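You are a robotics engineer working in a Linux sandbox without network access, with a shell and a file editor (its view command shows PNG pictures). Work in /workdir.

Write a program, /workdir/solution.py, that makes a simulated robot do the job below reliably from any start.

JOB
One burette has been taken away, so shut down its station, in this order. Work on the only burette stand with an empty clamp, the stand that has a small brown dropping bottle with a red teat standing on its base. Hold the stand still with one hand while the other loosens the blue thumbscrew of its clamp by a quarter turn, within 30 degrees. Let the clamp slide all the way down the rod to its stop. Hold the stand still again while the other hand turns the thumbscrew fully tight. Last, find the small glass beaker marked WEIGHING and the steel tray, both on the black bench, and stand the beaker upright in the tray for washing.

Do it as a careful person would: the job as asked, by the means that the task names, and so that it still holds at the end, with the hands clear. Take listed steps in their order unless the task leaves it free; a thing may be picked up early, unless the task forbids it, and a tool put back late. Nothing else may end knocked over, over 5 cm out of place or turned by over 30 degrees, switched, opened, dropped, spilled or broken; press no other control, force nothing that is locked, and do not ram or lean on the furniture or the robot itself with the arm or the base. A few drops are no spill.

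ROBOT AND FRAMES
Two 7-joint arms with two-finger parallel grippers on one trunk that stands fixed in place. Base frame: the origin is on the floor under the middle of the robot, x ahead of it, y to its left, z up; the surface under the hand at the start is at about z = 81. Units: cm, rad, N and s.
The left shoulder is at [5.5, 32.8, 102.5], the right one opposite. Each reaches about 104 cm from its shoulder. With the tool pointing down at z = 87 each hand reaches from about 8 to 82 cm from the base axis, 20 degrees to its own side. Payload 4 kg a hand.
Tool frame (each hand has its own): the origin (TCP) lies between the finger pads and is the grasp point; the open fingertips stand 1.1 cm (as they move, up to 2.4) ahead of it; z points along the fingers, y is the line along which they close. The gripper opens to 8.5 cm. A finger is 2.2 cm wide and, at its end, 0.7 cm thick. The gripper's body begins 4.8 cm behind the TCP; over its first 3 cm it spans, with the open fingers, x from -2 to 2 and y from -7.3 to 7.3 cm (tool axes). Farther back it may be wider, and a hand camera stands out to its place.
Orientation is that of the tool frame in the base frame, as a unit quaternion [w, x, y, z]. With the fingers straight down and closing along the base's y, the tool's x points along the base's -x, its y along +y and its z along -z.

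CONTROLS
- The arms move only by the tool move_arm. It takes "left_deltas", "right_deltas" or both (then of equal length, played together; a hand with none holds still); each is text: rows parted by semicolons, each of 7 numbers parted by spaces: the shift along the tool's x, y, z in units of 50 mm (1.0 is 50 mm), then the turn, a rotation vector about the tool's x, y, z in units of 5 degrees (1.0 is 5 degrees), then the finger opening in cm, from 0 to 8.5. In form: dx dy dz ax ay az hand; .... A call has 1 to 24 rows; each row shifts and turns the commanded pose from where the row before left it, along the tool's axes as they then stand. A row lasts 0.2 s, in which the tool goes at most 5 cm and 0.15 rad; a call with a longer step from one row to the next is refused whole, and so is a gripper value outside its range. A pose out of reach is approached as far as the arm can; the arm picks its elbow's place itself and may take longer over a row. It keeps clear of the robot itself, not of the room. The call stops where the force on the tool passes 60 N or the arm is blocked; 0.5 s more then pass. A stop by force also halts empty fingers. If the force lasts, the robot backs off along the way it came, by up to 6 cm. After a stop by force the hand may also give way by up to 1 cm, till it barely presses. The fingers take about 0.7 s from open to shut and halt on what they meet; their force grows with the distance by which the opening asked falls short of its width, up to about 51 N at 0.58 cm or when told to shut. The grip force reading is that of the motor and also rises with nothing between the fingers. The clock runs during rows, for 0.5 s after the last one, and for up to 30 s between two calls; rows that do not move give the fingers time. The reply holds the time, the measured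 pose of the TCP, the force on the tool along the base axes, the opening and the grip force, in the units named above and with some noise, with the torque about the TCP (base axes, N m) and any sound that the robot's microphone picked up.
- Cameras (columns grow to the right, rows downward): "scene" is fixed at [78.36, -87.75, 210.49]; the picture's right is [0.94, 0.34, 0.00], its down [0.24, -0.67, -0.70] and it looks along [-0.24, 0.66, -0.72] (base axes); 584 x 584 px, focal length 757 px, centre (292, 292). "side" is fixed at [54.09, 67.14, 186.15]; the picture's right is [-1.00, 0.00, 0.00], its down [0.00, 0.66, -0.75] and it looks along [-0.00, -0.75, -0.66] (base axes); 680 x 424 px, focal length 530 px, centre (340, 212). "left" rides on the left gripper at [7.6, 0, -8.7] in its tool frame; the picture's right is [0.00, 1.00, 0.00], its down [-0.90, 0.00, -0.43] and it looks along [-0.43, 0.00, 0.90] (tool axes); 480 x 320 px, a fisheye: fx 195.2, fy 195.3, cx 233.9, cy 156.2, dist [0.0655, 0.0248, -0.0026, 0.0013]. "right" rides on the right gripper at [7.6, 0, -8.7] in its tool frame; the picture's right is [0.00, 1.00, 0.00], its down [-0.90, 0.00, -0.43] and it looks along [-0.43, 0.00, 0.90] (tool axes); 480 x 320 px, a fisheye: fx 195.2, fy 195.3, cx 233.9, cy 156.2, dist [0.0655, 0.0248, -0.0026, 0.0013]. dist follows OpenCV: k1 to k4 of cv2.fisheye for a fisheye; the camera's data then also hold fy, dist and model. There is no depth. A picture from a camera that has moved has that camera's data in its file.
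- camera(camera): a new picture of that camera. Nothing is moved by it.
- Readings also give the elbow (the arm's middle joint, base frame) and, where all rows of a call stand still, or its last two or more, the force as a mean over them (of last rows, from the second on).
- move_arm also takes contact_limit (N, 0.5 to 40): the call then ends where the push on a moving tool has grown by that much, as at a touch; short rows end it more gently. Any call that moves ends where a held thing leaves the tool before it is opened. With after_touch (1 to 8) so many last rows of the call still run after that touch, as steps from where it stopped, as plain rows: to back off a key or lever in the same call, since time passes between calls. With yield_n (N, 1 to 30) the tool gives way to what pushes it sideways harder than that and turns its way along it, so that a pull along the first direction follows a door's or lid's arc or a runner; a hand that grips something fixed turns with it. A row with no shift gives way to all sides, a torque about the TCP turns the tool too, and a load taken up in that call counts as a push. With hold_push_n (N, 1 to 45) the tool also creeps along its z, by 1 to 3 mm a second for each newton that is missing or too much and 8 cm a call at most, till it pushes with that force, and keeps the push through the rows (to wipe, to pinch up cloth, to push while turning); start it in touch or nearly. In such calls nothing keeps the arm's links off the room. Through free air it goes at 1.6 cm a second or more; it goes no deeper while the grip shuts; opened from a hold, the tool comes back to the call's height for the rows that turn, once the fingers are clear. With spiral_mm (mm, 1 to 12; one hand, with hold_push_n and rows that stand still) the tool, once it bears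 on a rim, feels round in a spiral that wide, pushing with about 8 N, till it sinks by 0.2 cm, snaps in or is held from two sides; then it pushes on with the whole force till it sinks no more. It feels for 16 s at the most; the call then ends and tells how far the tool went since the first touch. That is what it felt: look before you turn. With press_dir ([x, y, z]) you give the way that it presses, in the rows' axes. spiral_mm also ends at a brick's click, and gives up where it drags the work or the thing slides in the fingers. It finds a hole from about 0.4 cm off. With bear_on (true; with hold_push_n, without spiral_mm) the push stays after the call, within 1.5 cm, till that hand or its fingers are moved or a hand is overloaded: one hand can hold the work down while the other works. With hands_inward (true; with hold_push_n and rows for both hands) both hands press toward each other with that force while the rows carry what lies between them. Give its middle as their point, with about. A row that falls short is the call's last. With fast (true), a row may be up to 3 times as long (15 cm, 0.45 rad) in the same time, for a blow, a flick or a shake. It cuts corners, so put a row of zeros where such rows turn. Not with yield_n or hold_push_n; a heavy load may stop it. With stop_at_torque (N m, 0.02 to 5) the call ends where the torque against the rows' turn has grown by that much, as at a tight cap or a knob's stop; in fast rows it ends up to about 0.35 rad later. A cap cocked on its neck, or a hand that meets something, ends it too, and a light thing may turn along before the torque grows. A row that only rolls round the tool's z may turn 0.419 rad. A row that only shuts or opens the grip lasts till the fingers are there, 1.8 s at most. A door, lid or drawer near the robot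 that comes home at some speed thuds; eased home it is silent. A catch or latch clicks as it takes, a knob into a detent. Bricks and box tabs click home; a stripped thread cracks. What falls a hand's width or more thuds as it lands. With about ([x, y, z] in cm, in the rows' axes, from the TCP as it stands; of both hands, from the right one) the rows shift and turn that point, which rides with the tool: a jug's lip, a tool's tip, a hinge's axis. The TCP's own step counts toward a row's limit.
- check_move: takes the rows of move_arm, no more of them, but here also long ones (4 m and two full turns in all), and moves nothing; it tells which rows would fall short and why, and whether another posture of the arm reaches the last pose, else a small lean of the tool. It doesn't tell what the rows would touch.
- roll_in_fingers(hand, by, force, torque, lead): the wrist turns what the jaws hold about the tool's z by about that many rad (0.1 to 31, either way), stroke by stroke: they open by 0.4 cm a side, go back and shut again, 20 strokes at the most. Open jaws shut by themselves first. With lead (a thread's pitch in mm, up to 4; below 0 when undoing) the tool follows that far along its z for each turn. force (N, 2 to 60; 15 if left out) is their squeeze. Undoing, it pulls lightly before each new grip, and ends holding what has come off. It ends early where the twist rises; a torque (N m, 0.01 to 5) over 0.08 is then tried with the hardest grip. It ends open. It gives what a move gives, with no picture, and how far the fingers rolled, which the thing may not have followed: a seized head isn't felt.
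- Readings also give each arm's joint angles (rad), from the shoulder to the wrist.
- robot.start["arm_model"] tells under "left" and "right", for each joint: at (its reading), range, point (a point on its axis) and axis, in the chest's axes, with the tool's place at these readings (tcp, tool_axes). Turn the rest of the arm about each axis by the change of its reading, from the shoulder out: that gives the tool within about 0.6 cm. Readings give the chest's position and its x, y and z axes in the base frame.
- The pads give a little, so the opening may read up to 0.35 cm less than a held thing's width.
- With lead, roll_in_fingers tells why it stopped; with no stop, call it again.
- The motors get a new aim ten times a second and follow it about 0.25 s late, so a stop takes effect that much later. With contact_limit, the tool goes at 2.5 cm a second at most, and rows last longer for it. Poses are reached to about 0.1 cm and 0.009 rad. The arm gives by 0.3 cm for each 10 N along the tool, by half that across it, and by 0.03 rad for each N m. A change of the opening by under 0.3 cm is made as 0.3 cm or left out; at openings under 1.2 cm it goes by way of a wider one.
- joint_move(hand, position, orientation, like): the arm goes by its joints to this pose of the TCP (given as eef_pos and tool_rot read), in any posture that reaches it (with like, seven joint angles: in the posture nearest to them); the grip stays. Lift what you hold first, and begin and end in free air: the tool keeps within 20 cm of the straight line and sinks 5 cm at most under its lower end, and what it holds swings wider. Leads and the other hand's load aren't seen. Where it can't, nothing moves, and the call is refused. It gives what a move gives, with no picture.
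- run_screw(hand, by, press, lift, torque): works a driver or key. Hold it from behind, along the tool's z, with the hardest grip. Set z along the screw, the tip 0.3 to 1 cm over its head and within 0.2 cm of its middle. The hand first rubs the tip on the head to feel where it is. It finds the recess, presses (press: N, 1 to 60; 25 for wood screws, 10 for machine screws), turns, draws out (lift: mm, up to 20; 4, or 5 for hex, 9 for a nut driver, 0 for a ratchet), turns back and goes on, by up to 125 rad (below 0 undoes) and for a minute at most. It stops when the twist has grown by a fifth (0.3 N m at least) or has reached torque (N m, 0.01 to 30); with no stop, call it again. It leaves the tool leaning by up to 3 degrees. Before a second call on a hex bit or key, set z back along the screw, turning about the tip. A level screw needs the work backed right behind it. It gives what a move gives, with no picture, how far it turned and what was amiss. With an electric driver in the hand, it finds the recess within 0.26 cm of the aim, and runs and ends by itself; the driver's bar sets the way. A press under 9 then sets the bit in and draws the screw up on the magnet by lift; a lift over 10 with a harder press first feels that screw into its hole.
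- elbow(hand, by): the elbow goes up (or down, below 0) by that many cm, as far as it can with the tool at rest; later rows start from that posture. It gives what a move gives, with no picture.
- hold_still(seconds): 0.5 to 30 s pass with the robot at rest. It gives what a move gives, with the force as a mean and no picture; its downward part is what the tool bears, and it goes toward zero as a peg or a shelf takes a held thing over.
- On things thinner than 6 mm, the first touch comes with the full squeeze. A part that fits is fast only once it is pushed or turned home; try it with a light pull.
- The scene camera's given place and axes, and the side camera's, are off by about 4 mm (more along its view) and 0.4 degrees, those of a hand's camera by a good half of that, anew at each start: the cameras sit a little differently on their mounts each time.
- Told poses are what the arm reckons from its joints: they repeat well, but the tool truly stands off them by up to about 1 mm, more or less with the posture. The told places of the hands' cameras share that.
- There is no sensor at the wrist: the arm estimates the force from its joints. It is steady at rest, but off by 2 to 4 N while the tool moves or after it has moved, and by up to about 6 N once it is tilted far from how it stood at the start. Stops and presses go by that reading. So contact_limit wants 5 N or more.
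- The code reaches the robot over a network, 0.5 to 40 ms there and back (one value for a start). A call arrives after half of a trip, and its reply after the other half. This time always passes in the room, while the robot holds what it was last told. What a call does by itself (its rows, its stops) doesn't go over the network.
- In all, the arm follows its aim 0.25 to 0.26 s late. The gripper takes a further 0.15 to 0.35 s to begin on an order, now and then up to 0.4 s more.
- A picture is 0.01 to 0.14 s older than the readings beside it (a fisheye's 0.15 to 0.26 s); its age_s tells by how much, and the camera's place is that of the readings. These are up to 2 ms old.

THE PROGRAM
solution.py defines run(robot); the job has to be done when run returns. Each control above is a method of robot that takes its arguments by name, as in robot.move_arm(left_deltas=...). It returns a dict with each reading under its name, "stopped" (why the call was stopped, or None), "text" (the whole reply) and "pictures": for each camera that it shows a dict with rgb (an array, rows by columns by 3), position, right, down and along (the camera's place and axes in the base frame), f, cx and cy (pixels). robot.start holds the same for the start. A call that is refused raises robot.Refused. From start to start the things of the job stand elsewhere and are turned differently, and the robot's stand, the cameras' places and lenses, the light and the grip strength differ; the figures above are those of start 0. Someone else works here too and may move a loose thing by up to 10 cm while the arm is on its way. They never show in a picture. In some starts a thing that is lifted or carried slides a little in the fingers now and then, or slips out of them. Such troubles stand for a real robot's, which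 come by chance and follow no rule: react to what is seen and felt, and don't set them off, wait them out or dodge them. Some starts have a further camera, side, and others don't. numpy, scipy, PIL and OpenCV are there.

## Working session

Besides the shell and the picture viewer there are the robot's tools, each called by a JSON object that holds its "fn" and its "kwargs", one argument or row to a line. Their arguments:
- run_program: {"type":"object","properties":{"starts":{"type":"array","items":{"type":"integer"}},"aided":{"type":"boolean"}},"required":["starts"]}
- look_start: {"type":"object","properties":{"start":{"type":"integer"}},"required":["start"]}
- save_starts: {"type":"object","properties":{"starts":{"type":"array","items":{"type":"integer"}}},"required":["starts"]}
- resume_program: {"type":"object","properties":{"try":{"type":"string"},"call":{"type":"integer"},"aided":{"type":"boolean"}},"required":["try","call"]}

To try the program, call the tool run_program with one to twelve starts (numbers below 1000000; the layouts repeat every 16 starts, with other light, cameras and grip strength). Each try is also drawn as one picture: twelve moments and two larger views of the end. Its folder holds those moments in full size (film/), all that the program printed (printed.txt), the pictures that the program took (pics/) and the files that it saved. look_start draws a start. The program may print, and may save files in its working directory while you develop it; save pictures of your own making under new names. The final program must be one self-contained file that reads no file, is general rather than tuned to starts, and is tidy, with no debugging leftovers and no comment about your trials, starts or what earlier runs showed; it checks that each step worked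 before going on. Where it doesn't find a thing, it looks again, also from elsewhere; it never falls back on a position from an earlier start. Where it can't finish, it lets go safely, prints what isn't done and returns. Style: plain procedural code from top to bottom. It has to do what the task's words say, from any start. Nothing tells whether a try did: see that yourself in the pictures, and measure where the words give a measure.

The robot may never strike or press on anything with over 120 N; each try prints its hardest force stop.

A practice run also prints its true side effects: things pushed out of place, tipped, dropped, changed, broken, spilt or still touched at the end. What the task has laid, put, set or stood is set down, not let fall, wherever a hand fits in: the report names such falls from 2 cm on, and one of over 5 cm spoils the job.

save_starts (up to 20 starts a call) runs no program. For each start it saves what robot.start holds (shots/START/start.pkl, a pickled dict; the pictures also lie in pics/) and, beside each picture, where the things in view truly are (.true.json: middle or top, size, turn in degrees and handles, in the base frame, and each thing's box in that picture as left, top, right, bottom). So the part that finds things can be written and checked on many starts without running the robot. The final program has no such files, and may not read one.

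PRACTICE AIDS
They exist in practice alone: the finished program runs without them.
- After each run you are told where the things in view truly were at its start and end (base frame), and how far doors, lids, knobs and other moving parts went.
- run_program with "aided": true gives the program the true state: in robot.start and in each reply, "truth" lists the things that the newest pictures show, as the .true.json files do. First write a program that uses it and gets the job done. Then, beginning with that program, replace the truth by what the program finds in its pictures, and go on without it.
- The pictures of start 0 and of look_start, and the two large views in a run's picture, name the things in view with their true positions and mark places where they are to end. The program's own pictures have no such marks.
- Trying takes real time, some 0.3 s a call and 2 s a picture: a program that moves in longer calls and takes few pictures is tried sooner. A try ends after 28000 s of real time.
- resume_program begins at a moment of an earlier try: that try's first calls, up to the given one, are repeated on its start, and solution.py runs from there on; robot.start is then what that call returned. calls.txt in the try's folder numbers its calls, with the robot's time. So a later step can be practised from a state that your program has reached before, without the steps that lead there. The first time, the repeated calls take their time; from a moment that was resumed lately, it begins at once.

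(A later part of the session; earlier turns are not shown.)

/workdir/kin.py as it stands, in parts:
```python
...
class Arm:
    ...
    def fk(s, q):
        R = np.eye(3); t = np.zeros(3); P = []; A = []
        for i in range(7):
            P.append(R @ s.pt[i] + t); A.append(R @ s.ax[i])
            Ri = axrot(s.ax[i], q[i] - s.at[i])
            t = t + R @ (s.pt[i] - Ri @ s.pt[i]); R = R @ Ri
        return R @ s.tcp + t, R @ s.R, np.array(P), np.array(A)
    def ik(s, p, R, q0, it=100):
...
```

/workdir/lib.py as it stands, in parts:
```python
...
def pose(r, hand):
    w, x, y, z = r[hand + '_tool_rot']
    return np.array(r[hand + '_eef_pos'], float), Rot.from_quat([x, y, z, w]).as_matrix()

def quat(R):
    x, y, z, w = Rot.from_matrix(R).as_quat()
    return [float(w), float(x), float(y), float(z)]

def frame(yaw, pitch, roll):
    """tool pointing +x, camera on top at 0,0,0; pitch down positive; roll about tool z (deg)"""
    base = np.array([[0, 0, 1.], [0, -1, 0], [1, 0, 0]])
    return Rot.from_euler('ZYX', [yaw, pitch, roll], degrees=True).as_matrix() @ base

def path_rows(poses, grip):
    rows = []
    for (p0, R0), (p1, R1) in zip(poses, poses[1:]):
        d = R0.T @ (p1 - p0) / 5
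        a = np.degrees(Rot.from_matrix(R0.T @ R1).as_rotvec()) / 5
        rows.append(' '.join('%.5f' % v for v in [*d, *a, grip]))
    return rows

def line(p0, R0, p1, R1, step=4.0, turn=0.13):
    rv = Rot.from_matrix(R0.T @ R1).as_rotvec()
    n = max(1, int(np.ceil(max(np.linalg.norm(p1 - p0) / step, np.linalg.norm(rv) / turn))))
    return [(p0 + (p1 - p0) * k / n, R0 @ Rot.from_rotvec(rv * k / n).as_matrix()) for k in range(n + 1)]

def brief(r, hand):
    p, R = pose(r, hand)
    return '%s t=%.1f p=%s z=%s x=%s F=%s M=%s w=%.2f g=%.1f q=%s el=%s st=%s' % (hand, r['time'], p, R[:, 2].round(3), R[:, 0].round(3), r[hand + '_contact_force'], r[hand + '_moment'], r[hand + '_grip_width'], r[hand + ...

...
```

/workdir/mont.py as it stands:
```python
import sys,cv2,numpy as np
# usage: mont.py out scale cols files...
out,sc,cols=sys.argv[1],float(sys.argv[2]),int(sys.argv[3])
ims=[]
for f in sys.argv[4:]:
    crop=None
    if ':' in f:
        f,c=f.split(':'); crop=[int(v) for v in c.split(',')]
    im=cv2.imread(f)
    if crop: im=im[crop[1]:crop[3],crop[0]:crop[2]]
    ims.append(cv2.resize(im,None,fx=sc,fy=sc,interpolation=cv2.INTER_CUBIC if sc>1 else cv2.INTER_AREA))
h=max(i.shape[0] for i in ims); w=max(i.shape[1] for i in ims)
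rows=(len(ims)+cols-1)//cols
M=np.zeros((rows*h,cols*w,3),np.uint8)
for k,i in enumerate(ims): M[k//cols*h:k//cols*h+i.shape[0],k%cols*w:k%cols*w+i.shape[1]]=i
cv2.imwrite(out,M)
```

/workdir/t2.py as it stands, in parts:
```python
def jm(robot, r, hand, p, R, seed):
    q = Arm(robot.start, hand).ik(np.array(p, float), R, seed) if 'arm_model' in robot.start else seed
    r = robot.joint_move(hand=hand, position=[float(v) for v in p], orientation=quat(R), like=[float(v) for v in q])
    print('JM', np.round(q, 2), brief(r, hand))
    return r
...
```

```bash
cd /workdir; cat > k4.py <<'E'
from kin import *
from lib import *
np.set_printoptions(precision=2,suppress=True,linewidth=190)
s=pickle.load(open('shots/0/start.pkl','rb'))
L=Arm(s,'left'); Rr=Arm(s,'right')
def follow(a,q,p,R):
    p0,R0,_,_=a.fk(q); Q=[q]
    for pp,RR in line(p0,R0,np.array(p,float),R,2,.07)[1:]:
        q=a.ik(pp,RR,q,30)
        if q is None: return None
        Q.append(q)
    return np.array(Q)
def spin(a,q,c,deg):
    p0,R0,_,_=a.fk(q); Q=[q]
    for t in np.linspace(0,deg,20)[1:]:
        M=Rot.from_euler('x',t,degrees=True).as_matrix()
        q=a.ik(c+M@(p0-c),M@R0,q,30)
        if q is None: return None
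        Q.append(q)
    return np.array(Q)
if __name__=='__main__':
    print(spin(L,np.array([0.4,0.58,-0.9,0.94,-1.48,-1.54,1.82]),np.array([68,7.6,134.4]),-90)[-1],'real [-0.5 0.38 -1.34 1.4 -1.96 -0.58 0.58]')
    print(follow(Rr,np.array([0.07,0.8,-0.58,1.75,0.24,-0.83,0.25]),[56.66,-17.99,110.02],frame(40,0,0))[-1],'real [-0.64  0.55 -0.61  2.38  0.85 -1.15 -0.01]')
    print(follow(L,np.array([-2.13,-0.18,-1.95,1.43,-0.16,1.65,-1.41]),[44,20,120],frame(0,45,340))[-1],'real [-1.6 0.31 -2.51 1.85 0.87 1.12 -1.45]')
    print(follow(L,np.array([-1.6,0.31,-2.51,1.85,0.87,1.12,-1.45]),[46,7.6,129.4],frame(0,0,0))[-1],'real [-1.43 -0. -2.57 2.07 1.78 1.2 -2.11]')
E
python3 k4.py
```

```text
[-0.49  0.39 -1.35  1.38 -1.97 -0.6   0.61] real [-0.5 0.38 -1.34 1.4 -1.96 -0.58 0.58]
[-0.64  0.55 -0.6   2.38  0.85 -1.16 -0.01] real [-0.64  0.55 -0.61  2.38  0.85 -1.15 -0.01]
[-1.6   0.32 -2.5   1.85  0.87  1.12 -1.46] real [-1.6 0.31 -2.51 1.85 0.87 1.12 -1.45]
[-1.65  0.01 -2.79  2.08  1.79  1.2  -2.11] real [-1.43 -0. -2.57 2.07 1.78 1.2 -2.11]
```

```bash
cd /workdir; P=runs/004_start0/pics; python3 mont.py v/m.png 2.4 3 $P/016_left.png:130,110,340,260 $P/018_left.png:130,110,340,260 $P/019_side.png:190,130,400,280 $P/006_right.png:130,60,340,260 $P/008_right.png:130,60,340,260 $P/010_right.png:130,60,340,260
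```

```text
(no output)
```

View /workdir/v/m.png

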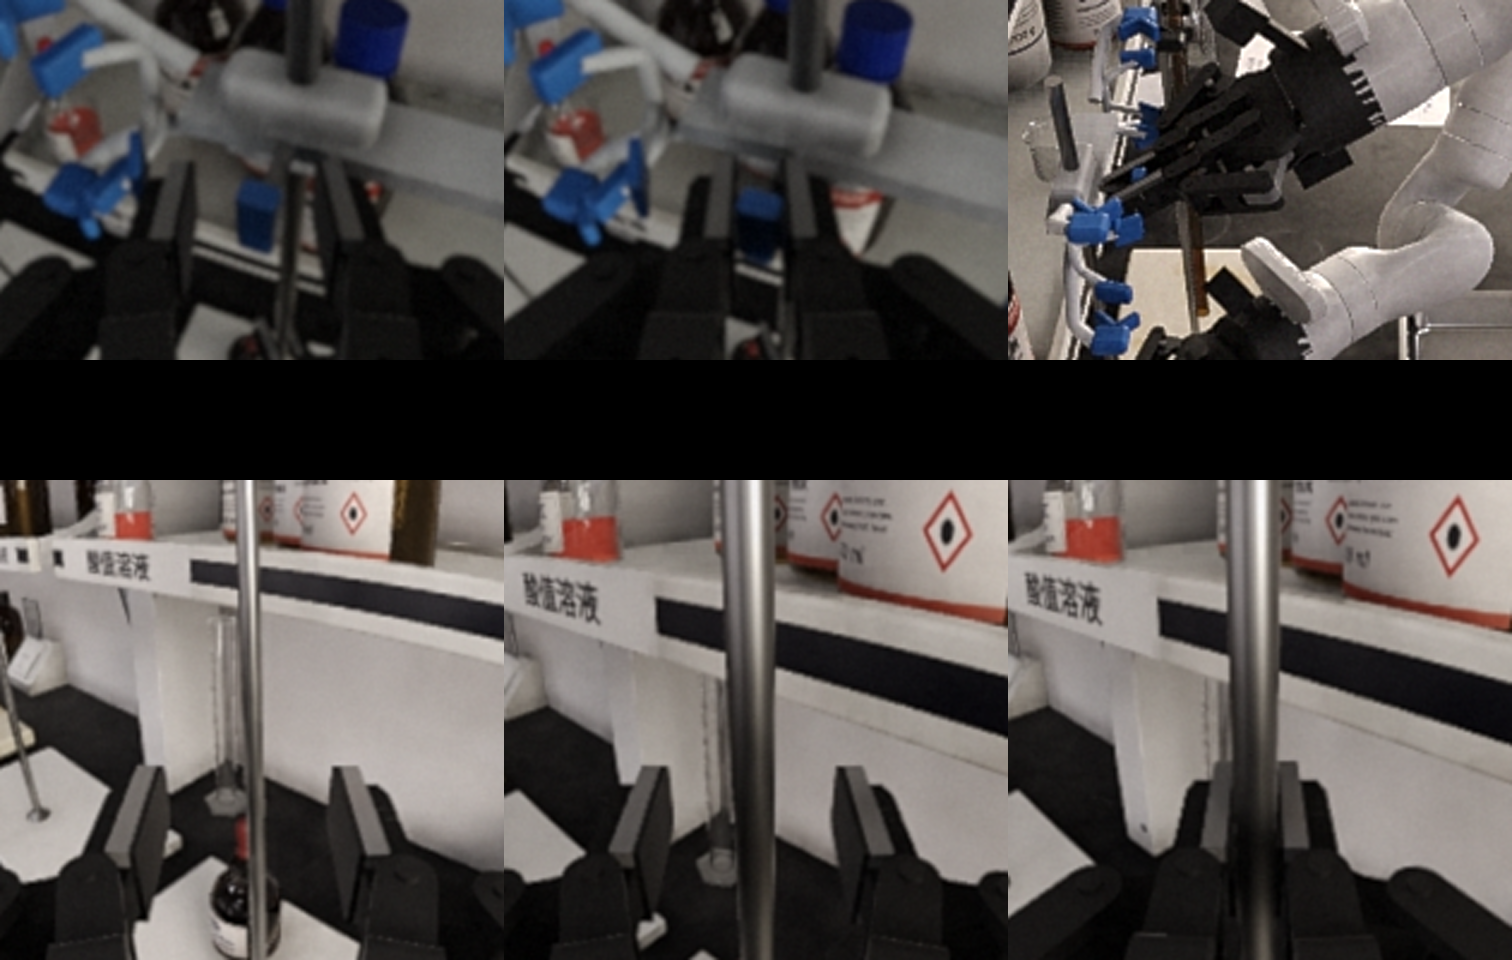

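```bash
cd /workdir; cat > k5.py <<'E'
from k4 import *
import sys
def Rx(d): return Rot.from_euler('x',d,degrees=True).as_matrix()
def at(c,R,back): return (c-back*R[:,2],R)
def seqL(ts):
    b=ts+[0,-1.3,-43]
    RT=frame(0,0,0); RB=frame(32,22,0); RL=Rx(-90)@RB
    return [('look1',*at(ts,frame(-25,-5,0),15)),('look2',*at(ts,frame(20,-5,0),15)),('look3',*at(ts,RT,6)),('grip',*at(ts,RT,.5)),('turn',ts,-90),
     ('back',*at(ts,Rx(-90)@RT,10)),('lookb1',*at(b,frame(20,25,0),16)),('lookb2',*at(b,frame(-25,25,0),16)),('pre',*at(b,RL,7)),('gripb',*at(b,RL,1)),('turnb',b,100),('backb',*at(b,Rx(10)@RB,10)),
     ('chk',*at(b,frame(0,25,0),14))]
def seqR(ts):
    rod=lambda z: ts+[4,0,0]+(ts[2]-z)*np.array([0,-.03,-1]); R=frame(40,0,0)
    return [('pre',*at(rod(110),R,12)),('hold',*at(rod(110),R,0)),('back',*at(rod(110),R,18)),('pre2',*at(rod(122),R,14)),('hold2',*at(rod(122),R,0)),('back2',*at(rod(122),R,18))]
def sim(a,q,seq,verbose=False):
    worst=(9,'')
    for n,p,R in seq:
        Q=spin(a,q,p,R) if n.startswith('turn') else follow(a,q,p,R)
        if Q is None: return (-1,n)
        q=Q[-1]; M=np.minimum(Q-a.rng[:,0],a.rng[:,1]-Q).min(0); m=M.min()
        worst=min(worst,(round(m,2),n+':j%d'%(M.argmin()+1)))
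        if verbose: P=a.fk(q)[2]; print('  ',n,q,'el',P[3].round(),'wr',P[5].round(),'%.2f'%m)
    return worst
if __name__=='__main__':
  for a,p,R,seq,seeds in [(L,[48,14,118],frame(-5,35,0),seqL,[[-.9,.3,-1.9,2,-2,-.9,1.6],[-.87,.49,-2.16,2.08,-1.75,-1.35,1.47],[-.5,.8,-2.1,2.08,-1.6,-1.7,1.4]]),(Rr,[48,-12,116],frame(20,35,0),seqR,[[-.9,.3,-1.9,2,-2,-.9,1.6],[-0.83,0.63,-2.19,2.09,-1.69,-1.18,1.71],[-0.83,0.63,-2.19,2.09,1.45,1.18,-1.43]])]:
    for sd in seeds:
        q=a.ik(np.array(p,float),R,sd); print(q,a.fk(q)[2][3])
        print([sim(a,q,seq(np.array([x,y,134.4]))) for x in(63,68,73) for y in (7.6,17.6)])
    sim(a,a.ik(np.array(p,float),R,seeds[1]),seq(np.array([68,12.6,134.4])),True)
E
python3 k5.py | sed 's/np.float64//g'
```

```text
[-1.06  0.31 -2.12  1.97 -1.88 -1.02  1.67] [ 10.7   44.4  142.74]
[(-1, 'lookb2'), (-1, 'lookb2'), ((0.04), 'backb:j6'), ((0.01), 'lookb2:j4'), ((0.08), 'backb:j6'), ((0.06), 'backb:j6')]
[-0.77  0.47 -2.06  1.97 -1.75 -1.28  1.59] [ 18.35  47.02 140.22]
[(-1, 'lookb2'), (-1, 'lookb2'), ((0.0), 'backb:j6'), ((0.0), 'backb:j6'), ((0.0), 'backb:j6'), ((0.0), 'backb:j6')]
[-0.46  0.73 -2.14  1.97 -1.58 -1.71  1.52] [ 30.25  46.69 134.07]
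[(-1, 'lookb2'), (-1, 'lookb2'), ((0.0), 'backb:j6'), ((0.0), 'backb:j6'), (-1, 'look2'), ((0.0), 'backb:j6')]
   look1 [-1.    0.97 -2.26  2.18 -0.84 -1.01  1.64] el [ 23.  63. 127.] wr [ 27.  32. 130.] 0.35
   look2 [ 0.32  0.55 -1.19  1.67 -1.07 -1.96  1.3 ] el [ 27.  27. 139.] wr [ 25.  -3. 130.] 0.08
   look3 [-0.45  0.46 -1.59  1.81 -1.03 -1.25  1.35] el [ 22.  42. 141.] wr [ 31.  13. 134.] 0.08
   grip [-0.37  0.55 -1.48  1.69 -0.96 -1.2   1.41] el [ 26.  42. 139.] wr [ 37.  13. 134.] 0.72
   turn [-0.31  0.84 -1.81  1.69 -0.76 -1.51  0.09] el [ 35.  44. 131.] wr [ 37.  13. 134.] 0.54
   back [-0.35  0.73 -1.93  1.89 -0.9  -1.7  -0.01] el [ 32.  44. 134.] wr [ 27.  13. 134.] 0.34
   lookb1 [ 0.34  1.   -1.17  1.89 -1.28 -1.92  0.75] el [ 39.  22. 126.] wr [ 28.  -3. 111.] 0.12
   lookb2 [-0.72  0.95 -1.42  2.47 -0.52 -1.02  1.15] el [ 31.  56. 127.] wr [ 29.  29. 111.] 0.05
   pre [-0.57  1.5  -1.76  2.2  -0.74 -1.31  0.05] el [ 41.  57. 106.] wr [ 38.  26. 110.] 0.06
   gripb [-0.5   1.57 -1.69  2.05 -0.65 -1.23  0.11] el [ 42.  54. 103.] wr [ 43.  23. 107.] 0.33
   turnb [ 0.32  1.26 -0.98  1.49 -1.02 -1.94  0.98] el [ 44.  21. 116.] wr [ 43.  -6. 100.] 0.11
   backb [ 0.47  1.2  -0.99  1.52 -1.18 -2.04  0.9 ] el [ 41.  16. 118.] wr [ 36. -11. 103.] 0.00
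   chk [-0.01  0.95 -1.27  2.28 -0.99 -1.69  0.83] el [ 40.  34. 128.] wr [ 27.  11. 110.] 0.00
[-1.05  0.46 -2.11  2.06 -1.79 -0.87  1.82] [ 13.9  -49.65 140.34]
[((0.08), 'back:j4'), ((0.23), 'back:j4'), ((0.23), 'back:j4'), ((0.36), 'back:j4'), ((0.37), 'pre:j4'), ((0.42), 'pre:j4')]
[-0.81  0.64 -2.13  2.06 -1.66 -1.16  1.75] [ 22.   -51.91 136.53]
[((0.08), 'back:j4'), ((0.23), 'back:j4'), ((0.23), 'back:j4'), ((0.36), 'back:j4'), ((0.37), 'pre:j4'), ((0.42), 'pre:j4')]
[-0.81  0.64 -2.13  2.06  1.48  1.16 -1.39] [ 22.01 -51.91 136.53]
[((0.02), 'back:j5'), ((0.05), 'back:j5'), ((0.02), 'back:j5'), ((0.03), 'back:j5'), ((0.03), 'back:j5'), ((0.02), 'back:j5')]
   pre [-0.31  1.24 -1.47  2.06 -0.1  -1.02  1.29] el [ 43. -46. 117.] wr [ 39. -16. 110.] 0.34
   hold [-0.12  1.29 -1.42  1.66 -0.1  -0.8   1.33] el [ 46. -39. 115.] wr [ 48.  -8. 110.] 0.47
   back [-0.4   1.21 -1.5   2.25 -0.11 -1.13  1.27] el [ 42. -49. 118.] wr [ 35. -20. 110.] 0.28
   pre2 [-0.41  0.96 -1.63  1.98 -0.43 -0.85  1.33] el [ 37. -48. 127.] wr [ 38. -17. 122.] 0.28
   hold2 [-0.12  1.05 -1.46  1.53 -0.42 -0.66  1.45] el [ 42. -38. 124.] wr [ 48.  -8. 122.] 0.55
   back2 [-0.5   0.93 -1.69  2.09 -0.44 -0.89  1.29] el [ 35. -50. 128.] wr [ 35. -19. 122.] 0.44
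```

```bash
cd /workdir; cat > k6.py <<'E'
from k5 import *
def near(a,p,R,like):
    like=np.array(like,float); q=a.ik(np.array(p,float),R,like)
    for _ in range(6):
        if q is None: return None
        q=a.ik(np.array(p,float),R,q+.7*(like-q))
    return q
def seqT(ts):
    RT=frame(0,0,0)
    return [('look1',ts+[-12,-9,0],RT),('look2',ts+[-12,3,0],RT),('look3',*at(ts,RT,5)),('grip',*at(ts,RT,.5)),('turn',ts,-90),('back',*at(ts,Rx(-90)@RT,9))]
def seqB(ts):
    b=ts+[0,-1.3,-43];RB=frame(30,15,0); RL=Rx(-90)@RB
    return [('lookb1',*at(b,frame(10,25,0),11)),('lookb2',*at(b,RL,10)),('pre',*at(b,RL,5)),('gripb',*at(b,RL,1)),('turnb',b,95),('backb',*at(b,Rx(5)@RB,7)),('chk',*at(b,frame(10,25,0),11))]
if __name__=='__main__':
  for seq,likes in [(seqT,[[.9,.25,.1,1.7,-1.3,-.9,1.1],[.5,.3,-.4,1.7,-1.3,-1.1,1.2],[.2,.4,-.8,1.7,-1.2,-1.3,1.3],[0,.5,-1.2,1.7,-1.2,-1.5,1.3]]),(seqB,[[1.1,.9,.3,2,-1.5,-.8,.9],[.8,.8,-.1,2,-1.3,-1.1,.8],[.5,.8,-.5,2,-1.2,-1.3,.8],[.2,.9,-.9,2,-1.1,-1.6,.8]])]:
    for like in likes:
        o=[]
        for x in (63,68,73):
            for y in (7.6,17.6):
                S=seq(np.array([x,y,134.4])); q=near(L,*S[0][1:],like)
                o.append(sim(L,q,S[1:]) if q is not None else None)
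        print(like,o)
    S=seq(np.array([63,12.6,134.4])); q=near(L,*S[0][1:],likes[1]); print(q); sim(L,q,S[1:],True)
E
python3 k6.py | sed 's/np.float64//g'
```

```text
[0.9, 0.25, 0.1, 1.7, -1.3, -0.9, 1.1] [((0.55), 'look2:j4'), ((0.4), 'look2:j4'), ((0.62), 'look2:j4'), ((0.47), 'look2:j4'), ((0.7), 'look2:j4'), ((0.56), 'look2:j4')]
[0.5, 0.3, -0.4, 1.7, -1.3, -1.1, 1.2] [((0.57), 'look2:j4'), ((0.41), 'look2:j4'), ((0.63), 'look2:j4'), ((0.48), 'look2:j4'), ((0.72), 'look2:j4'), ((0.57), 'look2:j4')]
[0.2, 0.4, -0.8, 1.7, -1.2, -1.3, 1.3] [((0.57), 'look2:j4'), ((0.42), 'look2:j4'), ((0.64), 'look2:j4'), ((0.49), 'look2:j4'), ((0.73), 'look2:j4'), ((0.59), 'look2:j4')]
[0, 0.5, -1.2, 1.7, -1.2, -1.5, 1.3] [((0.43), 'look2:j6'), ((0.26), 'back:j6'), ((0.49), 'back:j6'), ((0.5), 'look2:j4'), ((0.52), 'back:j6'), ((0.59), 'look2:j4')]
[ 0.64  0.09 -0.53  1.82 -1.39 -1.2   1.22]
   look2 [ 0.47 -0.19 -0.34  2.05 -1.34 -0.82  1.15] el [ -1.  37. 144.] wr [ 20.  16. 134.] 0.48
   look3 [ 0.45 -0.   -0.31  1.9  -1.24 -0.82  1.11] el [  6.  34. 145.] wr [ 27.  13. 134.] 0.48
   grip [ 0.41  0.08 -0.28  1.82 -1.18 -0.76  1.09] el [  9.  32. 144.] wr [ 32.  13. 134.] 0.63
   turn [ 0.37  0.08 -0.32  1.82 -1.18 -0.76 -0.48] el [  9.  32. 144.] wr [ 32.  13. 134.] 0.71
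   back [ 0.44 -0.07 -0.4   1.96 -1.31 -0.87 -0.43] el [  3.  35. 144.] wr [ 23.  13. 134.] 0.57
[1.1, 0.9, 0.3, 2, -1.5, -0.8, 0.9] [((0.16), 'lookb2:j4'), ((0.03), 'lookb2:j4'), ((0.29), 'lookb2:j4'), ((0.18), 'lookb2:j4'), ((0.43), 'lookb2:j4'), ((0.34), 'lookb2:j4')]
[0.8, 0.8, -0.1, 2, -1.3, -1.1, 0.8] [((0.17), 'lookb2:j4'), ((0.04), 'lookb2:j4'), ((0.3), 'lookb2:j4'), ((0.19), 'lookb2:j4'), ((0.44), 'lookb2:j4'), ((0.34), 'lookb2:j4')]
[0.5, 0.8, -0.5, 2, -1.2, -1.3, 0.8] [((0.18), 'lookb2:j4'), ((0.05), 'lookb2:j4'), ((0.31), 'lookb2:j4'), ((0.19), 'lookb2:j4'), ((0.45), 'lookb2:j4'), ((0.35), 'lookb2:j4')]
[0.2, 0.9, -0.9, 2, -1.1, -1.6, 0.8] [((0.08), 'backb:j6'), ((0.05), 'lookb2:j4'), ((0.15), 'backb:j6'), ((0.16), 'backb:j6'), ((0.24), 'backb:j6'), ((0.25), 'backb:j6')]
[ 0.82  0.57 -0.2   2.18 -1.34 -1.11  0.45]
   lookb2 [ 0.02  0.47 -0.56  2.44 -0.42 -0.86 -1.33] el [ 25.  33. 140.] wr [ 29.  22. 111.] 0.09
   pre [ 0.04  0.59 -0.52  2.33 -0.39 -0.87 -1.29] el [ 29.  33. 138.] wr [ 33.  21. 109.] 0.09
   gripb [ 0.05  0.68 -0.5   2.23 -0.37 -0.86 -1.27] el [ 32.  32. 135.] wr [ 36.  20. 107.] 0.20
   turnb [ 0.93  0.96  0.05  1.72 -1.57 -1.28  0.54] el [ 27.   6. 127.] wr [36. -5. 98.] 0.30
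   backb [ 1.02  0.93  0.01  1.74 -1.66 -1.36  0.56] el [ 24.   5. 128.] wr [ 31.  -8. 100.] 0.68
   chk [ 0.91  0.56 -0.07  2.19 -1.34 -1.04  0.43] el [ 20.  16. 138.] wr [ 26.   5. 109.] 0.34
```

```bash
cd /workdir; cat > k7.py <<'E'
from k6 import *
def sweep(a,q0,q1):
    o=[]
    for t in np.linspace(0,1,40):
        p,R,P,A=a.fk(q0+(q1-q0)*t); o+= [p+R@v for v in ([0,5,1.2],[0,-5,1.2],[9.8,0,-9],[0,7.3,-5],[0,-7.3,-5])]
    o=np.array(o); return o.min(0).round(),o.max(0).round()
def seqR(ts):
    rod=lambda z: ts+[4,0,0]+(ts[2]-z)*np.array([0,-.03,-1]); R=frame(40,0,0)
    return [('pre',*at(rod(110),R,12)),('hold',*at(rod(110),R,0)),('back',*at(rod(110),R,17)),('pre2',*at(rod(120),R,12)),('hold2',*at(rod(120),R,0)),('back2',*at(rod(120),R,14)),('park',np.array([42,-34,118.]),frame(10,35,0))]
for a,p,R,like,sv,seq in [(L,[40,12,110],frame(-20,25,0),[.6,-.1,-.2,2.3,-1,-.6,.8],([48,16,116],frame(-5,35,0)),lambda t:seqT(t)+seqB(t)),
     (L,[40,12,110],frame(-20,25,0),[.2,.1,-.5,2.3,-1,-.8,.8],([48,16,116],frame(-5,35,0)),lambda t:seqT(t)+seqB(t)),
     (L,[38,14,108],frame(-30,30,0),[.4,-.1,-.3,2.3,-.5,-.4,.5],([48,16,116],frame(-5,35,0)),lambda t:seqT(t)+seqB(t)),
     (Rr,[40,-14,110],frame(30,25,0),[.2,.1,-.5,2.3,-.5,-.6,.5],([48,-12,116],frame(20,35,0)),seqR),
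     (Rr,[38,-14,108],frame(30,30,0),[.4,-.1,-.3,2.3,-.5,-.4,.5],([48,-12,116],frame(20,35,0)),seqR)]:
    q=near(a,p,R,like); print(q,a.fk(q)[2][3],sweep(a,a.at,q))
    print([sim(a,q,[('sv',*sv)]+seq(np.array([x,y,134.4]))) for x in(63,68,73) for y in (7.6,12.6,17.6)])
    if p[0]==38: sim(a,q,[('sv',*sv)]+seq(np.array([68,12.6,134.4])),True)
E
python3 k7.py | sed 's/np.float64//g'
```

```text
[ 0.62 -0.25 -0.26  2.51 -1.22 -0.47  0.88] [ -2.42  39.67 143.17] (array([ 28.,   3., 108.]), array([ 50.,  41., 124.]))
[((0.02), 'sv:j4'), ((0.02), 'sv:j4'), ((0.02), 'sv:j4'), ((0.02), 'sv:j4'), ((0.02), 'sv:j4'), ((0.02), 'sv:j4'), ((0.02), 'sv:j4'), ((0.02), 'sv:j4'), ((0.02), 'sv:j4')]
[ 0.23 -0.29 -0.53  2.5  -1.04 -0.33  0.71] [ -5.98  36.4  142.68] (array([ 28.,   4., 106.]), array([ 50.,  41., 123.]))
[((0.03), 'sv:j4'), ((0.01), 'gripb:j3'), ((0.03), 'sv:j4'), ((0.0), 'gripb:j3'), ((0.0), 'gripb:j3'), ((0.0), 'gripb:j3'), ((0.0), 'gripb:j3'), ((0.0), 'gripb:j3'), ((0.0), 'gripb:j3')]Traceback (most recent call last):
  File "/workdir/k7.py", line 15, in <module>
    q=near(a,p,R,like); print(q,a.fk(q)[2][3],sweep(a,a.at,q))
                                ~~~~^^^
  File "/workdir/kin.py", line 18, in fk
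    Ri = axrot(s.ax[i], q[i] - s.at[i])
                        ~^^^
TypeError: 'NoneType' object is not subscriptable
```

```bash
cd /workdir; cat > k7.py <<'E'
from k6 import *
def sweep(a,q0,q1):
    o=[]
    for t in np.linspace(0,1,30):
        p,R,P,A=a.fk(q0+(q1-q0)*t); o+= [p+R@v for v in ([0,5,1.2],[0,-5,1.2],[9.8,0,-9],[0,7.3,-5],[0,-7.3,-5])]
    o=np.array(o); return o.min(0).round(),o.max(0).round()
def chain(a,seq,ts,verbose=False):
    q=a.at; worst=(9,''); jm=[]
    for n,p,R,*like in seq:
        if like:
            q1=near(a,p,R,like[0])
            if q1 is None: return 'fail '+n
            lo,hi=sweep(a,q,q1); jm.append('%s dx%.0f z%.0f'%(n,ts[0]-hi[0],lo[2])); Q=np.array([q1])
        else: Q=spin(a,q,p,R) if n.startswith('turn') else follow(a,q,p,R)
        if Q is None: return 'fail '+n
        q=Q[-1]; M=np.minimum(Q-a.rng[:,0],a.rng[:,1]-Q).min(0); m=M.min()
        worst=min(worst,(round(float(m),2),n+':j%d'%(M.argmin()+1)))
        if verbose: P=a.fk(q)[2]; print('  ',n,q,'el',P[3].round(),'wr',P[5].round(),'%.2f'%m)
    return worst,jm
def fullL(ts):
    T=seqT(ts);B=seqB(ts)
    return [('ready',np.array([42,8,112.]),frame(-25,25,0),[.6,.2,-.4,2.2,-1,-.7,.8]),('sv',np.array([48,12,116.]),frame(-5,30,0)),(*T[0],[.2,.4,-.8,1.7,-1.2,-1.3,1.3]),*T[1:],(*B[0],[.6,.8,-.4,2,-1.25,-1.2,.8]),*B[1:]]
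def fullR(ts):
    rod=lambda z: ts+[4,0,0]+(ts[2]-z)*np.array([0,-.03,-1]); R=frame(40,0,0)
    return [('ready',np.array([44,-14,112.]),frame(25,25,0),[.3,.3,-.6,2.2,-.8,-.7,.8]),('pre',*at(rod(110),R,12),[-.1,.65,-.63,2.14,.3,-1.04,.23]),('hold',*at(rod(110),R,0)),('back',*at(rod(110),R,17)),('pre2',*at(rod(120),R,12)),('hold2',*at(rod(120),R,0)),('back2',*at(rod(120),R,14)),('park',np.array([46,-34,124.]),frame(0,35,0))]
if __name__=='__main__':
  for a,f in [(L,fullL),(Rr,fullR)]:
    for x in(63,68,73):
        for y in (7.6,17.6):
            ts=np.array([x,y,134.4]); print(x,y,chain(a,f(ts),ts))
    ts=np.array([63,12.6,134.4]); chain(a,f(ts),ts,True)
E
python3 k7.py | sed 's/np.float64//g'
```

```text
63 7.6 ((0.13, 'ready:j4'), ['ready dx12 z108', 'look1 dx10 z115', 'lookb1 dx3 z96'])
63 17.6 ((0.05, 'lookb2:j4'), ['ready dx12 z108', 'look1 dx11 z115', 'lookb1 dx3 z96'])
68 7.6 ((0.13, 'ready:j4'), ['ready dx17 z108', 'look1 dx11 z115', 'lookb1 dx4 z96'])
68 17.6 ((0.13, 'ready:j4'), ['ready dx17 z108', 'look1 dx11 z115', 'lookb1 dx3 z96'])
73 7.6 ((0.13, 'ready:j4'), ['ready dx22 z108', 'look1 dx11 z115', 'lookb1 dx4 z96'])
73 17.6 ((0.13, 'ready:j4'), ['ready dx22 z108', 'look1 dx11 z115', 'lookb1 dx4 z96'])
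   ready [ 0.45 -0.21 -0.34  2.4  -1.1  -0.32  0.86] el [ -2.  37. 144.] wr [ 17.  20. 125.] 0.13
   sv [ 0.3  -0.11 -0.51  2.09 -1.95 -0.63  1.57] el [  1.  35. 144.] wr [ 21.  14. 131.] 0.13
   look1 [ 0.26  0.15 -0.97  1.81 -1.34 -1.28  1.24] el [ 12.  32. 144.] wr [ 20.   4. 134.] 0.72
   look2 [ 0.   -0.23 -0.68  2.04 -1.35 -0.68  1.1 ] el [ -4.  34. 143.] wr [ 20.  16. 134.] 0.49
   look3 [ 0.01  0.01 -0.76  1.89 -1.24 -0.82  1.11] el [  6.  34. 145.] wr [ 27.  13. 134.] 0.49
   grip [ 0.    0.12 -0.74  1.81 -1.17 -0.82  1.12] el [ 10.  34. 144.] wr [ 32.  13. 134.] 0.64
   turn [-0.08  0.13 -0.83  1.81 -1.16 -0.83 -0.44] el [ 11.  34. 144.] wr [ 32.  13. 134.] 0.72
   back [-0.08 -0.09 -0.85  1.95 -1.32 -0.8  -0.45] el [  2.  33. 144.] wr [ 23.  13. 134.] 0.58
   lookb1 [ 0.61  0.62 -0.48  2.18 -1.31 -1.27  0.49] el [ 26.  20. 137.] wr [ 26.   5. 109.] 0.35
   lookb2 [-0.19  0.57 -0.86  2.43 -0.55 -0.95 -1.12] el [ 28.  38. 138.] wr [ 29.  22. 111.] 0.10
   pre [-0.15  0.69 -0.8   2.32 -0.5  -0.96 -1.07] el [ 32.  38. 135.] wr [ 33.  21. 109.] 0.10
   gripb [-0.12  0.78 -0.77  2.22 -0.47 -0.94 -1.04] el [ 35.  37. 133.] wr [ 36.  20. 107.] 0.21
   turnb [ 0.75  0.98 -0.23  1.72 -1.45 -1.48  0.56] el [ 32.  10. 126.] wr [36. -5. 98.] 0.31
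   backb [ 0.84  0.96 -0.27  1.73 -1.54 -1.56  0.55] el [ 29.   8. 127.] wr [ 31.  -8. 100.] 0.48
   chk [ 0.66  0.61 -0.41  2.18 -1.32 -1.23  0.48] el [ 25.  19. 137.] wr [ 26.   5. 109.] 0.35
63 7.6 ((0.08, 'ready:j4'), ['ready dx13 z108', 'pre dx1 z108'])
63 17.6 ((0.08, 'ready:j4'), ['ready dx13 z108', 'pre dx1 z110'])
68 7.6 ((0.08, 'ready:j4'), ['ready dx18 z108', 'pre dx1 z109'])
68 17.6 ((0.08, 'ready:j4'), ['ready dx18 z108', 'pre dx1 z110'])
73 7.6 ((0.08, 'ready:j4'), ['ready dx23 z108', 'pre dx1 z109'])
73 17.6 ((0.08, 'ready:j4'), ['ready dx23 z108', 'pre dx1 z110'])
   ready [ 0.42 -0.27 -0.06  2.45 -0.2  -0.17  0.16] el [ -4. -38. 143.] wr [ 19. -26. 125.] 0.08
   pre [ 0.08  0.63 -0.65  2.21  0.07 -1.14  0.33] el [ 30. -32. 137.] wr [ 34. -16. 110.] 0.32
   hold [ 0.19  0.78 -0.61  1.82  0.05 -0.91  0.38] el [ 35. -28. 133.] wr [ 43.  -8. 110.] 0.32
   back [ 0.03  0.57 -0.66  2.36  0.09 -1.23  0.31] el [ 29. -33. 138.] wr [ 30. -19. 110.] 0.17
   pre2 [-0.01  0.37 -0.72  2.09  0.03 -0.8   0.22] el [ 21. -34. 142.] wr [ 34. -15. 120.] 0.17
   hold2 [ 0.17  0.6  -0.64  1.72 -0.04 -0.65  0.37] el [ 29. -30. 138.] wr [ 43.  -8. 120.] 0.44
   back2 [-0.05  0.33 -0.74  2.15  0.05 -0.82  0.19] el [ 19. -34. 142.] wr [ 33. -17. 120.] 0.38
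   park [ 0.78 -0.5   0.39  1.97  0.68  0.79 -0.62] el [ -8. -47. 140.] wr [ 21. -34. 142.] 0.31
```

```bash
cd /workdir; cat > k8.py <<'E'
from k7 import *
for like in [[.9,.25,.1,1.7,-1.3,-.9,1.1],[.5,.3,-.4,1.7,-1.3,-1.1,1.2],[.2,.4,-.8,1.7,-1.2,-1.3,1.3],[0.1,.45,-1.0,1.7,-1.2,-1.4,1.3]]:
    o=[]
    for x in(63,68,73):
        for y in (7.6,12.6,17.6):
            ts=np.array([x,y,134.4]); T=seqT(ts); T[1]=('look2',ts+[-11,0,0],T[1][2])
            c=chain(L,[(*T[0],like),*T[1:],*seqB(ts)],ts); o.append(c[0] if type(c)!=str else c)
    print(like,o)
for a,p,R,like in [(L,[44,10,114],frame(-15,30,0),[.5,0,-.4,2.2,-1.5,-.6,1.2]),(L,[46,12,116],frame(-10,30,0),[.3,.1,-.7,2.2,-1.5,-.8,1.2]),(Rr,[46,-12,114],frame(15,30,0),[.3,.1,-.7,2.2,-1.5,-.8,1.2]),(Rr,[46,-12,114],frame(15,30,0),[.3,.2,-1,2.2,-1.5,-1,1.2])]:
    q=near(a,p,R,like); print(q,a.fk(q)[2][3],sweep(a,a.at,q))
E
python3 k8.py | sed 's/np.float64//g'
```

```text
[0.9, 0.25, 0.1, 1.7, -1.3, -0.9, 1.1] [(0.16, 'lookb2:j4'), (0.09, 'lookb2:j4'), (0.03, 'lookb2:j4'), (0.29, 'lookb2:j4'), (0.23, 'lookb2:j4'), (0.18, 'lookb2:j4'), (0.44, 'lookb2:j4'), (0.38, 'lookb2:j4'), (0.34, 'lookb2:j4')]
[0.5, 0.3, -0.4, 1.7, -1.3, -1.1, 1.2] [(0.17, 'lookb2:j4'), (0.1, 'lookb2:j4'), (0.04, 'lookb2:j4'), (0.3, 'lookb2:j4'), (0.24, 'lookb2:j4'), (0.19, 'lookb2:j4'), (0.44, 'lookb2:j4'), (0.38, 'lookb2:j4'), (0.34, 'lookb2:j4')]
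[0.2, 0.4, -0.8, 1.7, -1.2, -1.3, 1.3] [(0.18, 'lookb2:j4'), (0.1, 'lookb2:j4'), (0.05, 'lookb2:j4'), (0.3, 'backb:j6'), (0.24, 'lookb2:j4'), (0.2, 'lookb2:j4'), (0.36, 'backb:j6'), (0.39, 'backb:j6'), (0.35, 'lookb2:j4')]
[0.1, 0.45, -1.0, 1.7, -1.2, -1.4, 1.3] [(0.16, 'backb:j6'), (0.1, 'lookb2:j4'), (0.05, 'lookb2:j4'), (0.21, 'backb:j6'), (0.24, 'backb:j6'), (0.0, 'gripb:j3'), (0.27, 'backb:j6'), (0.29, 'backb:j6'), (0.32, 'backb:j6')]
[ 0.49 -0.19 -0.34  2.22 -1.88 -0.47  1.55] [ -1.02  37.41 143.74] (array([ 28.,  -0., 111.]), array([ 54.,  41., 133.]))
[ 0.22 -0.2  -0.52  2.15 -2.06 -0.47  1.72] [ -2.44  35.49 143.63] (array([ 28.,   1., 111.]), array([ 55.,  41., 136.]))
[ 0.2  -0.21 -0.46  2.23 -1.95 -0.3   1.68] [ -2.69 -35.35 143.58] (array([ 28., -41., 112.]), array([ 54.,  -3., 134.]))
[ 0.09 -0.22 -0.54  2.22 -2.   -0.27  1.73] [ -3.39 -34.44 143.47] (array([ 28., -41., 112.]), array([ 55.,  -3., 134.]))
```

```bash
cd /workdir
cat > t3.py <<'E'
S = {}
def Rx(d): return Rot.from_euler('x', d, degrees=True).as_matrix()
def jm(robot, hand, p, R, like):
    S['r'] = robot.joint_move(hand=hand, position=[float(v) for v in p], orientation=quat(R), like=like)
    chk(hand, p, R, 'jm')
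def chk(hand, p, R, tag):
    pp, RR = pose(S['r'], hand)
    e, a = np.linalg.norm(pp - p), np.linalg.norm(Rot.from_matrix(RR.T @ R).as_rotvec())
    log('%s err %.2f %.3f' % (tag, e, a), brief(S['r'], hand))
    if e > .3 or a > .03 or S['r']['stopped']: print('SHORT', tag, hand, p, e, a, S['r']['stopped'])
def log(*a):
    open('log.txt', 'a').write(' '.join(str(v) for v in a) + '\n')
def mv(robot, hand, p, R, g, step=4.0, **kw):
    p0, R0 = pose(S['r'], hand)
    rows = path_rows(line(p0, R0, np.array(p, float), R, step), g)
    for i in range(0, len(rows), 24):
        S['r'] = robot.move_arm(**{hand + '_deltas': '; '.join(rows[i:i + 24])}, **kw)
        if S['r']['stopped']: break
    chk(hand, p, R, 'mv')
def gr(robot, hand, w):
    S['r'] = robot.move_arm(**{hand + '_deltas': '0 0 0 0 0 0 %.2f' % w}); log('grip', brief(S['r'], hand))
def pic(robot, cam, tag):
    c = robot.camera(camera=cam)
    for t in c['truth']:
        S['T'][t['name'] + ('T' if 'top' in t else '')] = t
    T = S['T']
    log('  pic', tag, [(T[k]['centre'], T[k].get('now', T[k].get('tilt'))) for k in ['burette stand', 'third stand thumbscrew', 'weighing beaker', 'steel tray'] if k in T])
    S['pics'][tag] = (c['pictures'][cam], {k: T[k] for k in ['burette stand', 'third stand thumbscrew', 'weighing beaker', 'steel tray'] if k in T}, {k: v for k, v in S['r'].items() if k.startswith(('left', 'right'))})
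def spin(robot, hand, c, deg, n, **kw):
    p, R = pose(S['r'], hand)
    P = [(c + Rx(a) @ (p - c), Rx(a) @ R) for a in np.linspace(0, deg, n + 1)]
    S['r'] = robot.move_arm(**{hand + '_deltas': '; '.join(path_rows(P, 0))}, **kw)
    log('spin', deg, brief(S['r'], hand))
def run(robot):
    S['r'] = robot.start; S['pics'] = {}
    S['T'] = {t['name'] + ('T' if 'top' in t else ''): t for t in robot.start['truth']}
    try: job(robot)
    finally: pickle.dump(S['pics'], open('pics.pkl', 'wb'))
def job(robot):
    cen = lambda k: np.array(S['T'][k]['centre'])
    ts = cen('third stand thumbscrew')
    rod = lambda z: ts + [4, 0, 0] + (ts[2] - z) * np.array([0, -.03, -1])
    jm(robot, 'left', [42, 8, 112], frame(-25, 25, 0), [.6, .2, -.4, 2.2, -1, -.7, .8])
    pic(robot, 'left', 'sv0')
    mv(robot, 'left', [50, 24, 116], frame(-20, 35, 0), 8.5)
    pic(robot, 'left', 'sv1')
    jm(robot, 'right', [44, -14, 112], frame(25, 25, 0), [.3, .3, -.6, 2.2, -.8, -.7, .8])
    pic(robot, 'right', 'sv2')
    RT = frame(0, 0, 0); RR = frame(40, 0, 0)
    jm(robot, 'left', ts + [-14, -8, -1], RT, [.6, .3, -.3, 1.7, -1.3, -1.05, 1.2]); pic(robot, 'left', 'top0')
    mv(robot, 'left', ts + [-11, 5, -1], RT, 8.5); pic(robot, 'left', 'top1')
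    mv(robot, 'left', ts + [-6, 0, -2], RT, 8.5); pic(robot, 'left', 'top2')
    jm(robot, 'right', rod(110) - 13 * RR[:, 2], RR, [-.1, .65, -.63, 2.14, .3, -1.04, .23]); pic(robot, 'right', 'rod0')
    mv(robot, 'right', rod(110) - 5 * RR[:, 2], RR, 4.5); pic(robot, 'right', 'rod1')
    mv(robot, 'right', rod(110), RR, 4.5); pic(robot, 'right', 'rod2')
    gr(robot, 'right', 0); pic(robot, 'right', 'rod3')
    mv(robot, 'left', ts + [-4, 0, 0], RT, 3); pic(robot, 'left', 'top3')
    mv(robot, 'left', ts + [-.8, 0, 0], RT, 3); pic(robot, 'left', 'top4')
    gr(robot, 'left', 0); pic(robot, 'left', 'top5')
    spin(robot, 'left', ts, -90, 15); pic(robot, 'left', 'top6')
    gr(robot, 'right', 4.5)
    mv(robot, 'right', rod(110) - 17 * RR[:, 2], RR, 4.5)
    gr(robot, 'left', 3)
    mv(robot, 'left', ts + [-9, 0, 0], Rx(-90) @ RT, 3, 2)
    S['r'] = robot.hold_still(seconds=2); pic(robot, 'right', 'bot0')
    b = cen('third stand thumbscrew')
    RB = frame(30, 15, 0); RL = Rx(-90) @ RB; RC = frame(10, 25, 0)
    mv(robot, 'right', rod(120) - 17 * RR[:, 2], RR, 4.5)
    mv(robot, 'left', b - 11 * RC[:, 2], RC, 8.5); pic(robot, 'left', 'bot1')
    mv(robot, 'left', b - 9 * RL[:, 2], RL, 8.5); pic(robot, 'left', 'bot2')
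    mv(robot, 'right', rod(120) - 5 * RR[:, 2], RR, 4.5); pic(robot, 'right', 'rod4')
    mv(robot, 'right', rod(120), RR, 4.5); gr(robot, 'right', 0)
    mv(robot, 'left', b - 4.5 * RL[:, 2], RL, 2.8); pic(robot, 'left', 'bot3')
    mv(robot, 'left', b - 1 * RL[:, 2], RL, 2.8); pic(robot, 'left', 'bot4')
    gr(robot, 'left', 0); pic(robot, 'left', 'bot5')
    spin(robot, 'left', b, 75, 12); pic(robot, 'left', 'bot6')
    for k in range(6):
        spin(robot, 'left', b, 5, 2); pic(robot, 'left', 'bot7')
    gr(robot, 'left', 2.8)
    p, R = pose(S['r'], 'left')
    mv(robot, 'left', p - 6 * R[:, 2], R, 2.8)
    mv(robot, 'left', b - 9 * RC[:, 2], RC, 8.5); pic(robot, 'left', 'bot8')
    gr(robot, 'right', 4.5)
    mv(robot, 'right', rod(120) - 14 * RR[:, 2], RR, 4.5)
    mv(robot, 'right', [46, -42, 126], frame(0, 30, 0), 8.5)
    mv(robot, 'left', [42, 8, 112], frame(-25, 25, 0), 8.5)
    RD = frame(0, 80, 0)
    jm(robot, 'left', [42, 5, 108], RD, [.6, .2, 0, 1.8, 0, 1, .6]); pic(robot, 'left', 'bk0')
    mv(robot, 'left', [42, -14, 108], RD, 8.5); pic(robot, 'left', 'bk1')
    mv(robot, 'left', [42, 24, 108], RD, 8.5); pic(robot, 'left', 'bk2')
    for k in range(3):
        bk = cen('weighing beaker'); bk[2] = 84.3
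        RG = frame(0, 60, 0) if bk[0] > ts[0] - 17 else frame(0, 90, 0)
        mv(robot, 'left', bk - 9 * RG[:, 2], RG, 8.5); pic(robot, 'left', 'bk3')
        if np.linalg.norm(cen('weighing beaker')[:2] - bk[:2]) < .5: break
        print('beaker moved', bk, cen('weighing beaker'))
    mv(robot, 'left', bk, RG, 8.5); pic(robot, 'left', 'bk4')
    gr(robot, 'left', 0); pic(robot, 'left', 'bk5')
    mv(robot, 'left', bk + [0, 0, 5.2], RG, 0); pic(robot, 'left', 'bk6')
    tr = cen('steel tray'); tr[2] = 84.6
    RP = Rot.from_euler('z', -45, degrees=True).as_matrix() @ RG
    mv(robot, 'left', tr + [0, 0, 4.9], RP, 0); pic(robot, 'left', 'bk7')
    mv(robot, 'left', tr + [0, 0, 1], RP, 0)
    mv(robot, 'left', tr + [0, 0, -.5], RP, 0, .15, contact_limit=6); pic(robot, 'left', 'bk8')
    gr(robot, 'left', 7)
    mv(robot, 'left', tr - 9 * RP[:, 2], RP, 7); pic(robot, 'left', 'bk9')
    mv(robot, 'left', tr + [0, 0, 18], RP, 8.5); pic(robot, 'left', 'bk10')
E
cat lib.py t3.py > solution.py
```

```text
(no output)
```

{"fn": "run_program", "kwargs": {
  "starts": [0],
  "aided": true
}}

```text
start 0: the program crashed; ended at 22 s after 7 calls; force stops 0; side effects: none; picture: runs/005_start0/film.png
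truly, at the start (base frame, cm): burette stand middle [73.2, 5.6, 111.9], turned -90.0 degrees; third stand thumbscrew middle [68.0, 7.6, 134.4], turned to 0.0 degrees (shut 0.0, open 180.0); third stand burette clamp middle [71.5, 6.8, 134.4], slid to -0.0 (shut 0.0, open 43.0); weighing beaker middle [53.6, 3.7, 84.0], turned -66.0 degrees; steel tray top [42.0, -20.0, 81.3], turned -90.0 degrees; alkali burette pinch bead middle [69.0, 32.6, 120.5], slid to -0.0 (shut 0.0, open 0.2); small glass funnel middle [45.0, -45.0, 86.1], turned -90.0 degrees; steel tray middle [42.0, -20.0, 83.1], turned -90.0 degrees; acid burette stopcock middle [66.6, 51.2, 119.9], turned to 0.0 degrees (shut 0.0, open 90.0); fourth stand thumbscrew middle [68.0, -26.6, 134.1], turned to -0.0 degrees (shut 0.0, open 180.0); upturned acid burette clamp lever middle [68.9, -35.0, 134.4], turned to -0.5 degrees (shut 0.0, open 35.0); alkali burette clamp lever middle [68.9, 34.2, 136.7], turned to -0.5 degrees (shut 0.0, open 35.0); second stand thumbscrew middle [68.0, 41.3, 136.7], turned to 0.0 degrees (shut 0.0, open 180.0); amber alkali burette clamp lever middle [68.9, -18.7, 133.9], turned to -0.5 degrees (shut 0.0, open 35.0); fourth stand burette clamp middle [71.5, -26.7, 134.1], slid to 0.0 (shut 0.0, open 42.0); acid burette clamp lever middle [68.9, 48.8, 136.6], turned to -0.6 degrees (shut 0.0, open 35.0)
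truly, at the end (base frame, cm): burette stand middle [73.2, 5.6, 111.9], turned -90.0 degrees; third stand thumbscrew middle [68.0, 7.6, 134.4], turned to 0.0 degrees (shut 0.0, open 180.0); third stand burette clamp middle [71.5, 6.8, 134.4], slid to -0.0 (shut 0.0, open 43.0); weighing beaker middle [53.6, 3.7, 84.0], turned -66.0 degrees; steel tray top [42.0, -20.0, 81.3], turned -90.0 degrees; alkali burette pinch bead middle [69.0, 32.6, 120.5], slid to -0.0 (shut 0.0, open 0.2); third stand free clamp lever middle [69.0, 13.1, 134.4], turned to -12.0 degrees (shut 0.0, open 35.0); alkali burette clamp lever middle [68.9, 34.2, 136.7], turned to -0.5 degrees (shut 0.0, open 35.0); steel tray middle [42.0, -20.0, 83.1], turned -90.0 degrees; dropping bottle middle [81.0, 28.6, 118.0], turned -128.0 degrees; acid burette stopcock middle [66.6, 51.2, 119.9], turned to 0.0 degrees (shut 0.0, open 90.0); dropper middle [81.0, 28.6, 120.6], turned -128.0 degrees; second stand thumbscrew middle [68.0, 41.3, 136.7], turned to 0.0 degrees (shut 0.0, open 180.0); amber alkali burette clamp lever middle [68.9, -18.7, 133.9], turned to -0.5 degrees (shut 0.0, open 35.0); second stand burette clamp middle [71.5, 41.4, 136.7], slid to 0.0 (shut 0.0, open 45.0); fourth stand thumbscrew middle [68.0, -26.6, 134.1], turned to -0.0 degrees (shut 0.0, open 180.0)
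truly, parts that move: third stand thumbscrew turns from 0 (shut) to 180 (open) degrees: 0 at the start, 0 to 0 on the way, 0 at the end; third stand burette clamp slides from 0 (shut) to 430 (open) mm: -0 at the start, -0 to -0 on the way, -0 at the end; alkali burette pinch bead slides from 0 (shut) to 2 (open) mm: -0 at the start, -0 to -0 on the way, -0 at the end; acid burette stopcock turns from 0 (shut) to 90 (open) degrees: 0 at the start, 0 to 0 on the way, 0 at the end; fourth stand thumbscrew turns from 0 (shut) to 180 (open) degrees: -0 at the start, -0 to -0 on the way, -0 at the end; upturned acid burette clamp lever turns from 0 (shut) to 35 (open) degrees: -0.5 at the start, -0.5 to -0.5 on the way, -0.5 at the end; alkali burette clamp lever turns from 0 (shut) to 35 (open) degrees: -0.5 at the start, -0.5 to -0.5 on the way, -0.5 at the end; second stand thumbscrew turns from 0 (shut) to 180 (open) degrees: 0 at the start, 0 to 0 on the way, 0 at the end
Traceback (most recent call last):
  File "solution.py", line 79, in run
    try: job(robot)
         ~~~^^^^^^^
  File "solution.py", line 92, in job
    jm(robot, 'left', ts + [-14, -8, -1], RT, [.6, .3, -.3, 1.7, -1.3, -1.05, 1.2]); pic(robot, 'left', 'top0')
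    ~~^^^^^^^^^^^^^^^^^^^^^^^^^^^^^^^^^^^^^^^^^^^^^^^^^^^^^^^^^^^^^^^^^^^^^^^^^^^^^
  File "solution.py", line 46, in jm
    S['r'] = robot.joint_move(hand=hand, position=[float(v) for v in p], orientation=quat(R), like=like)
             ~~~~~~~~~~~~~~~~^^^^^^^^^^^^^^^^^^^^^^^^^^^^^^^^^^^^^^^^^^^^^^^^^^^^^^^^^^^^^^^^^^^^^^^^^^^
Refused: it found no way there; nothing moved
```

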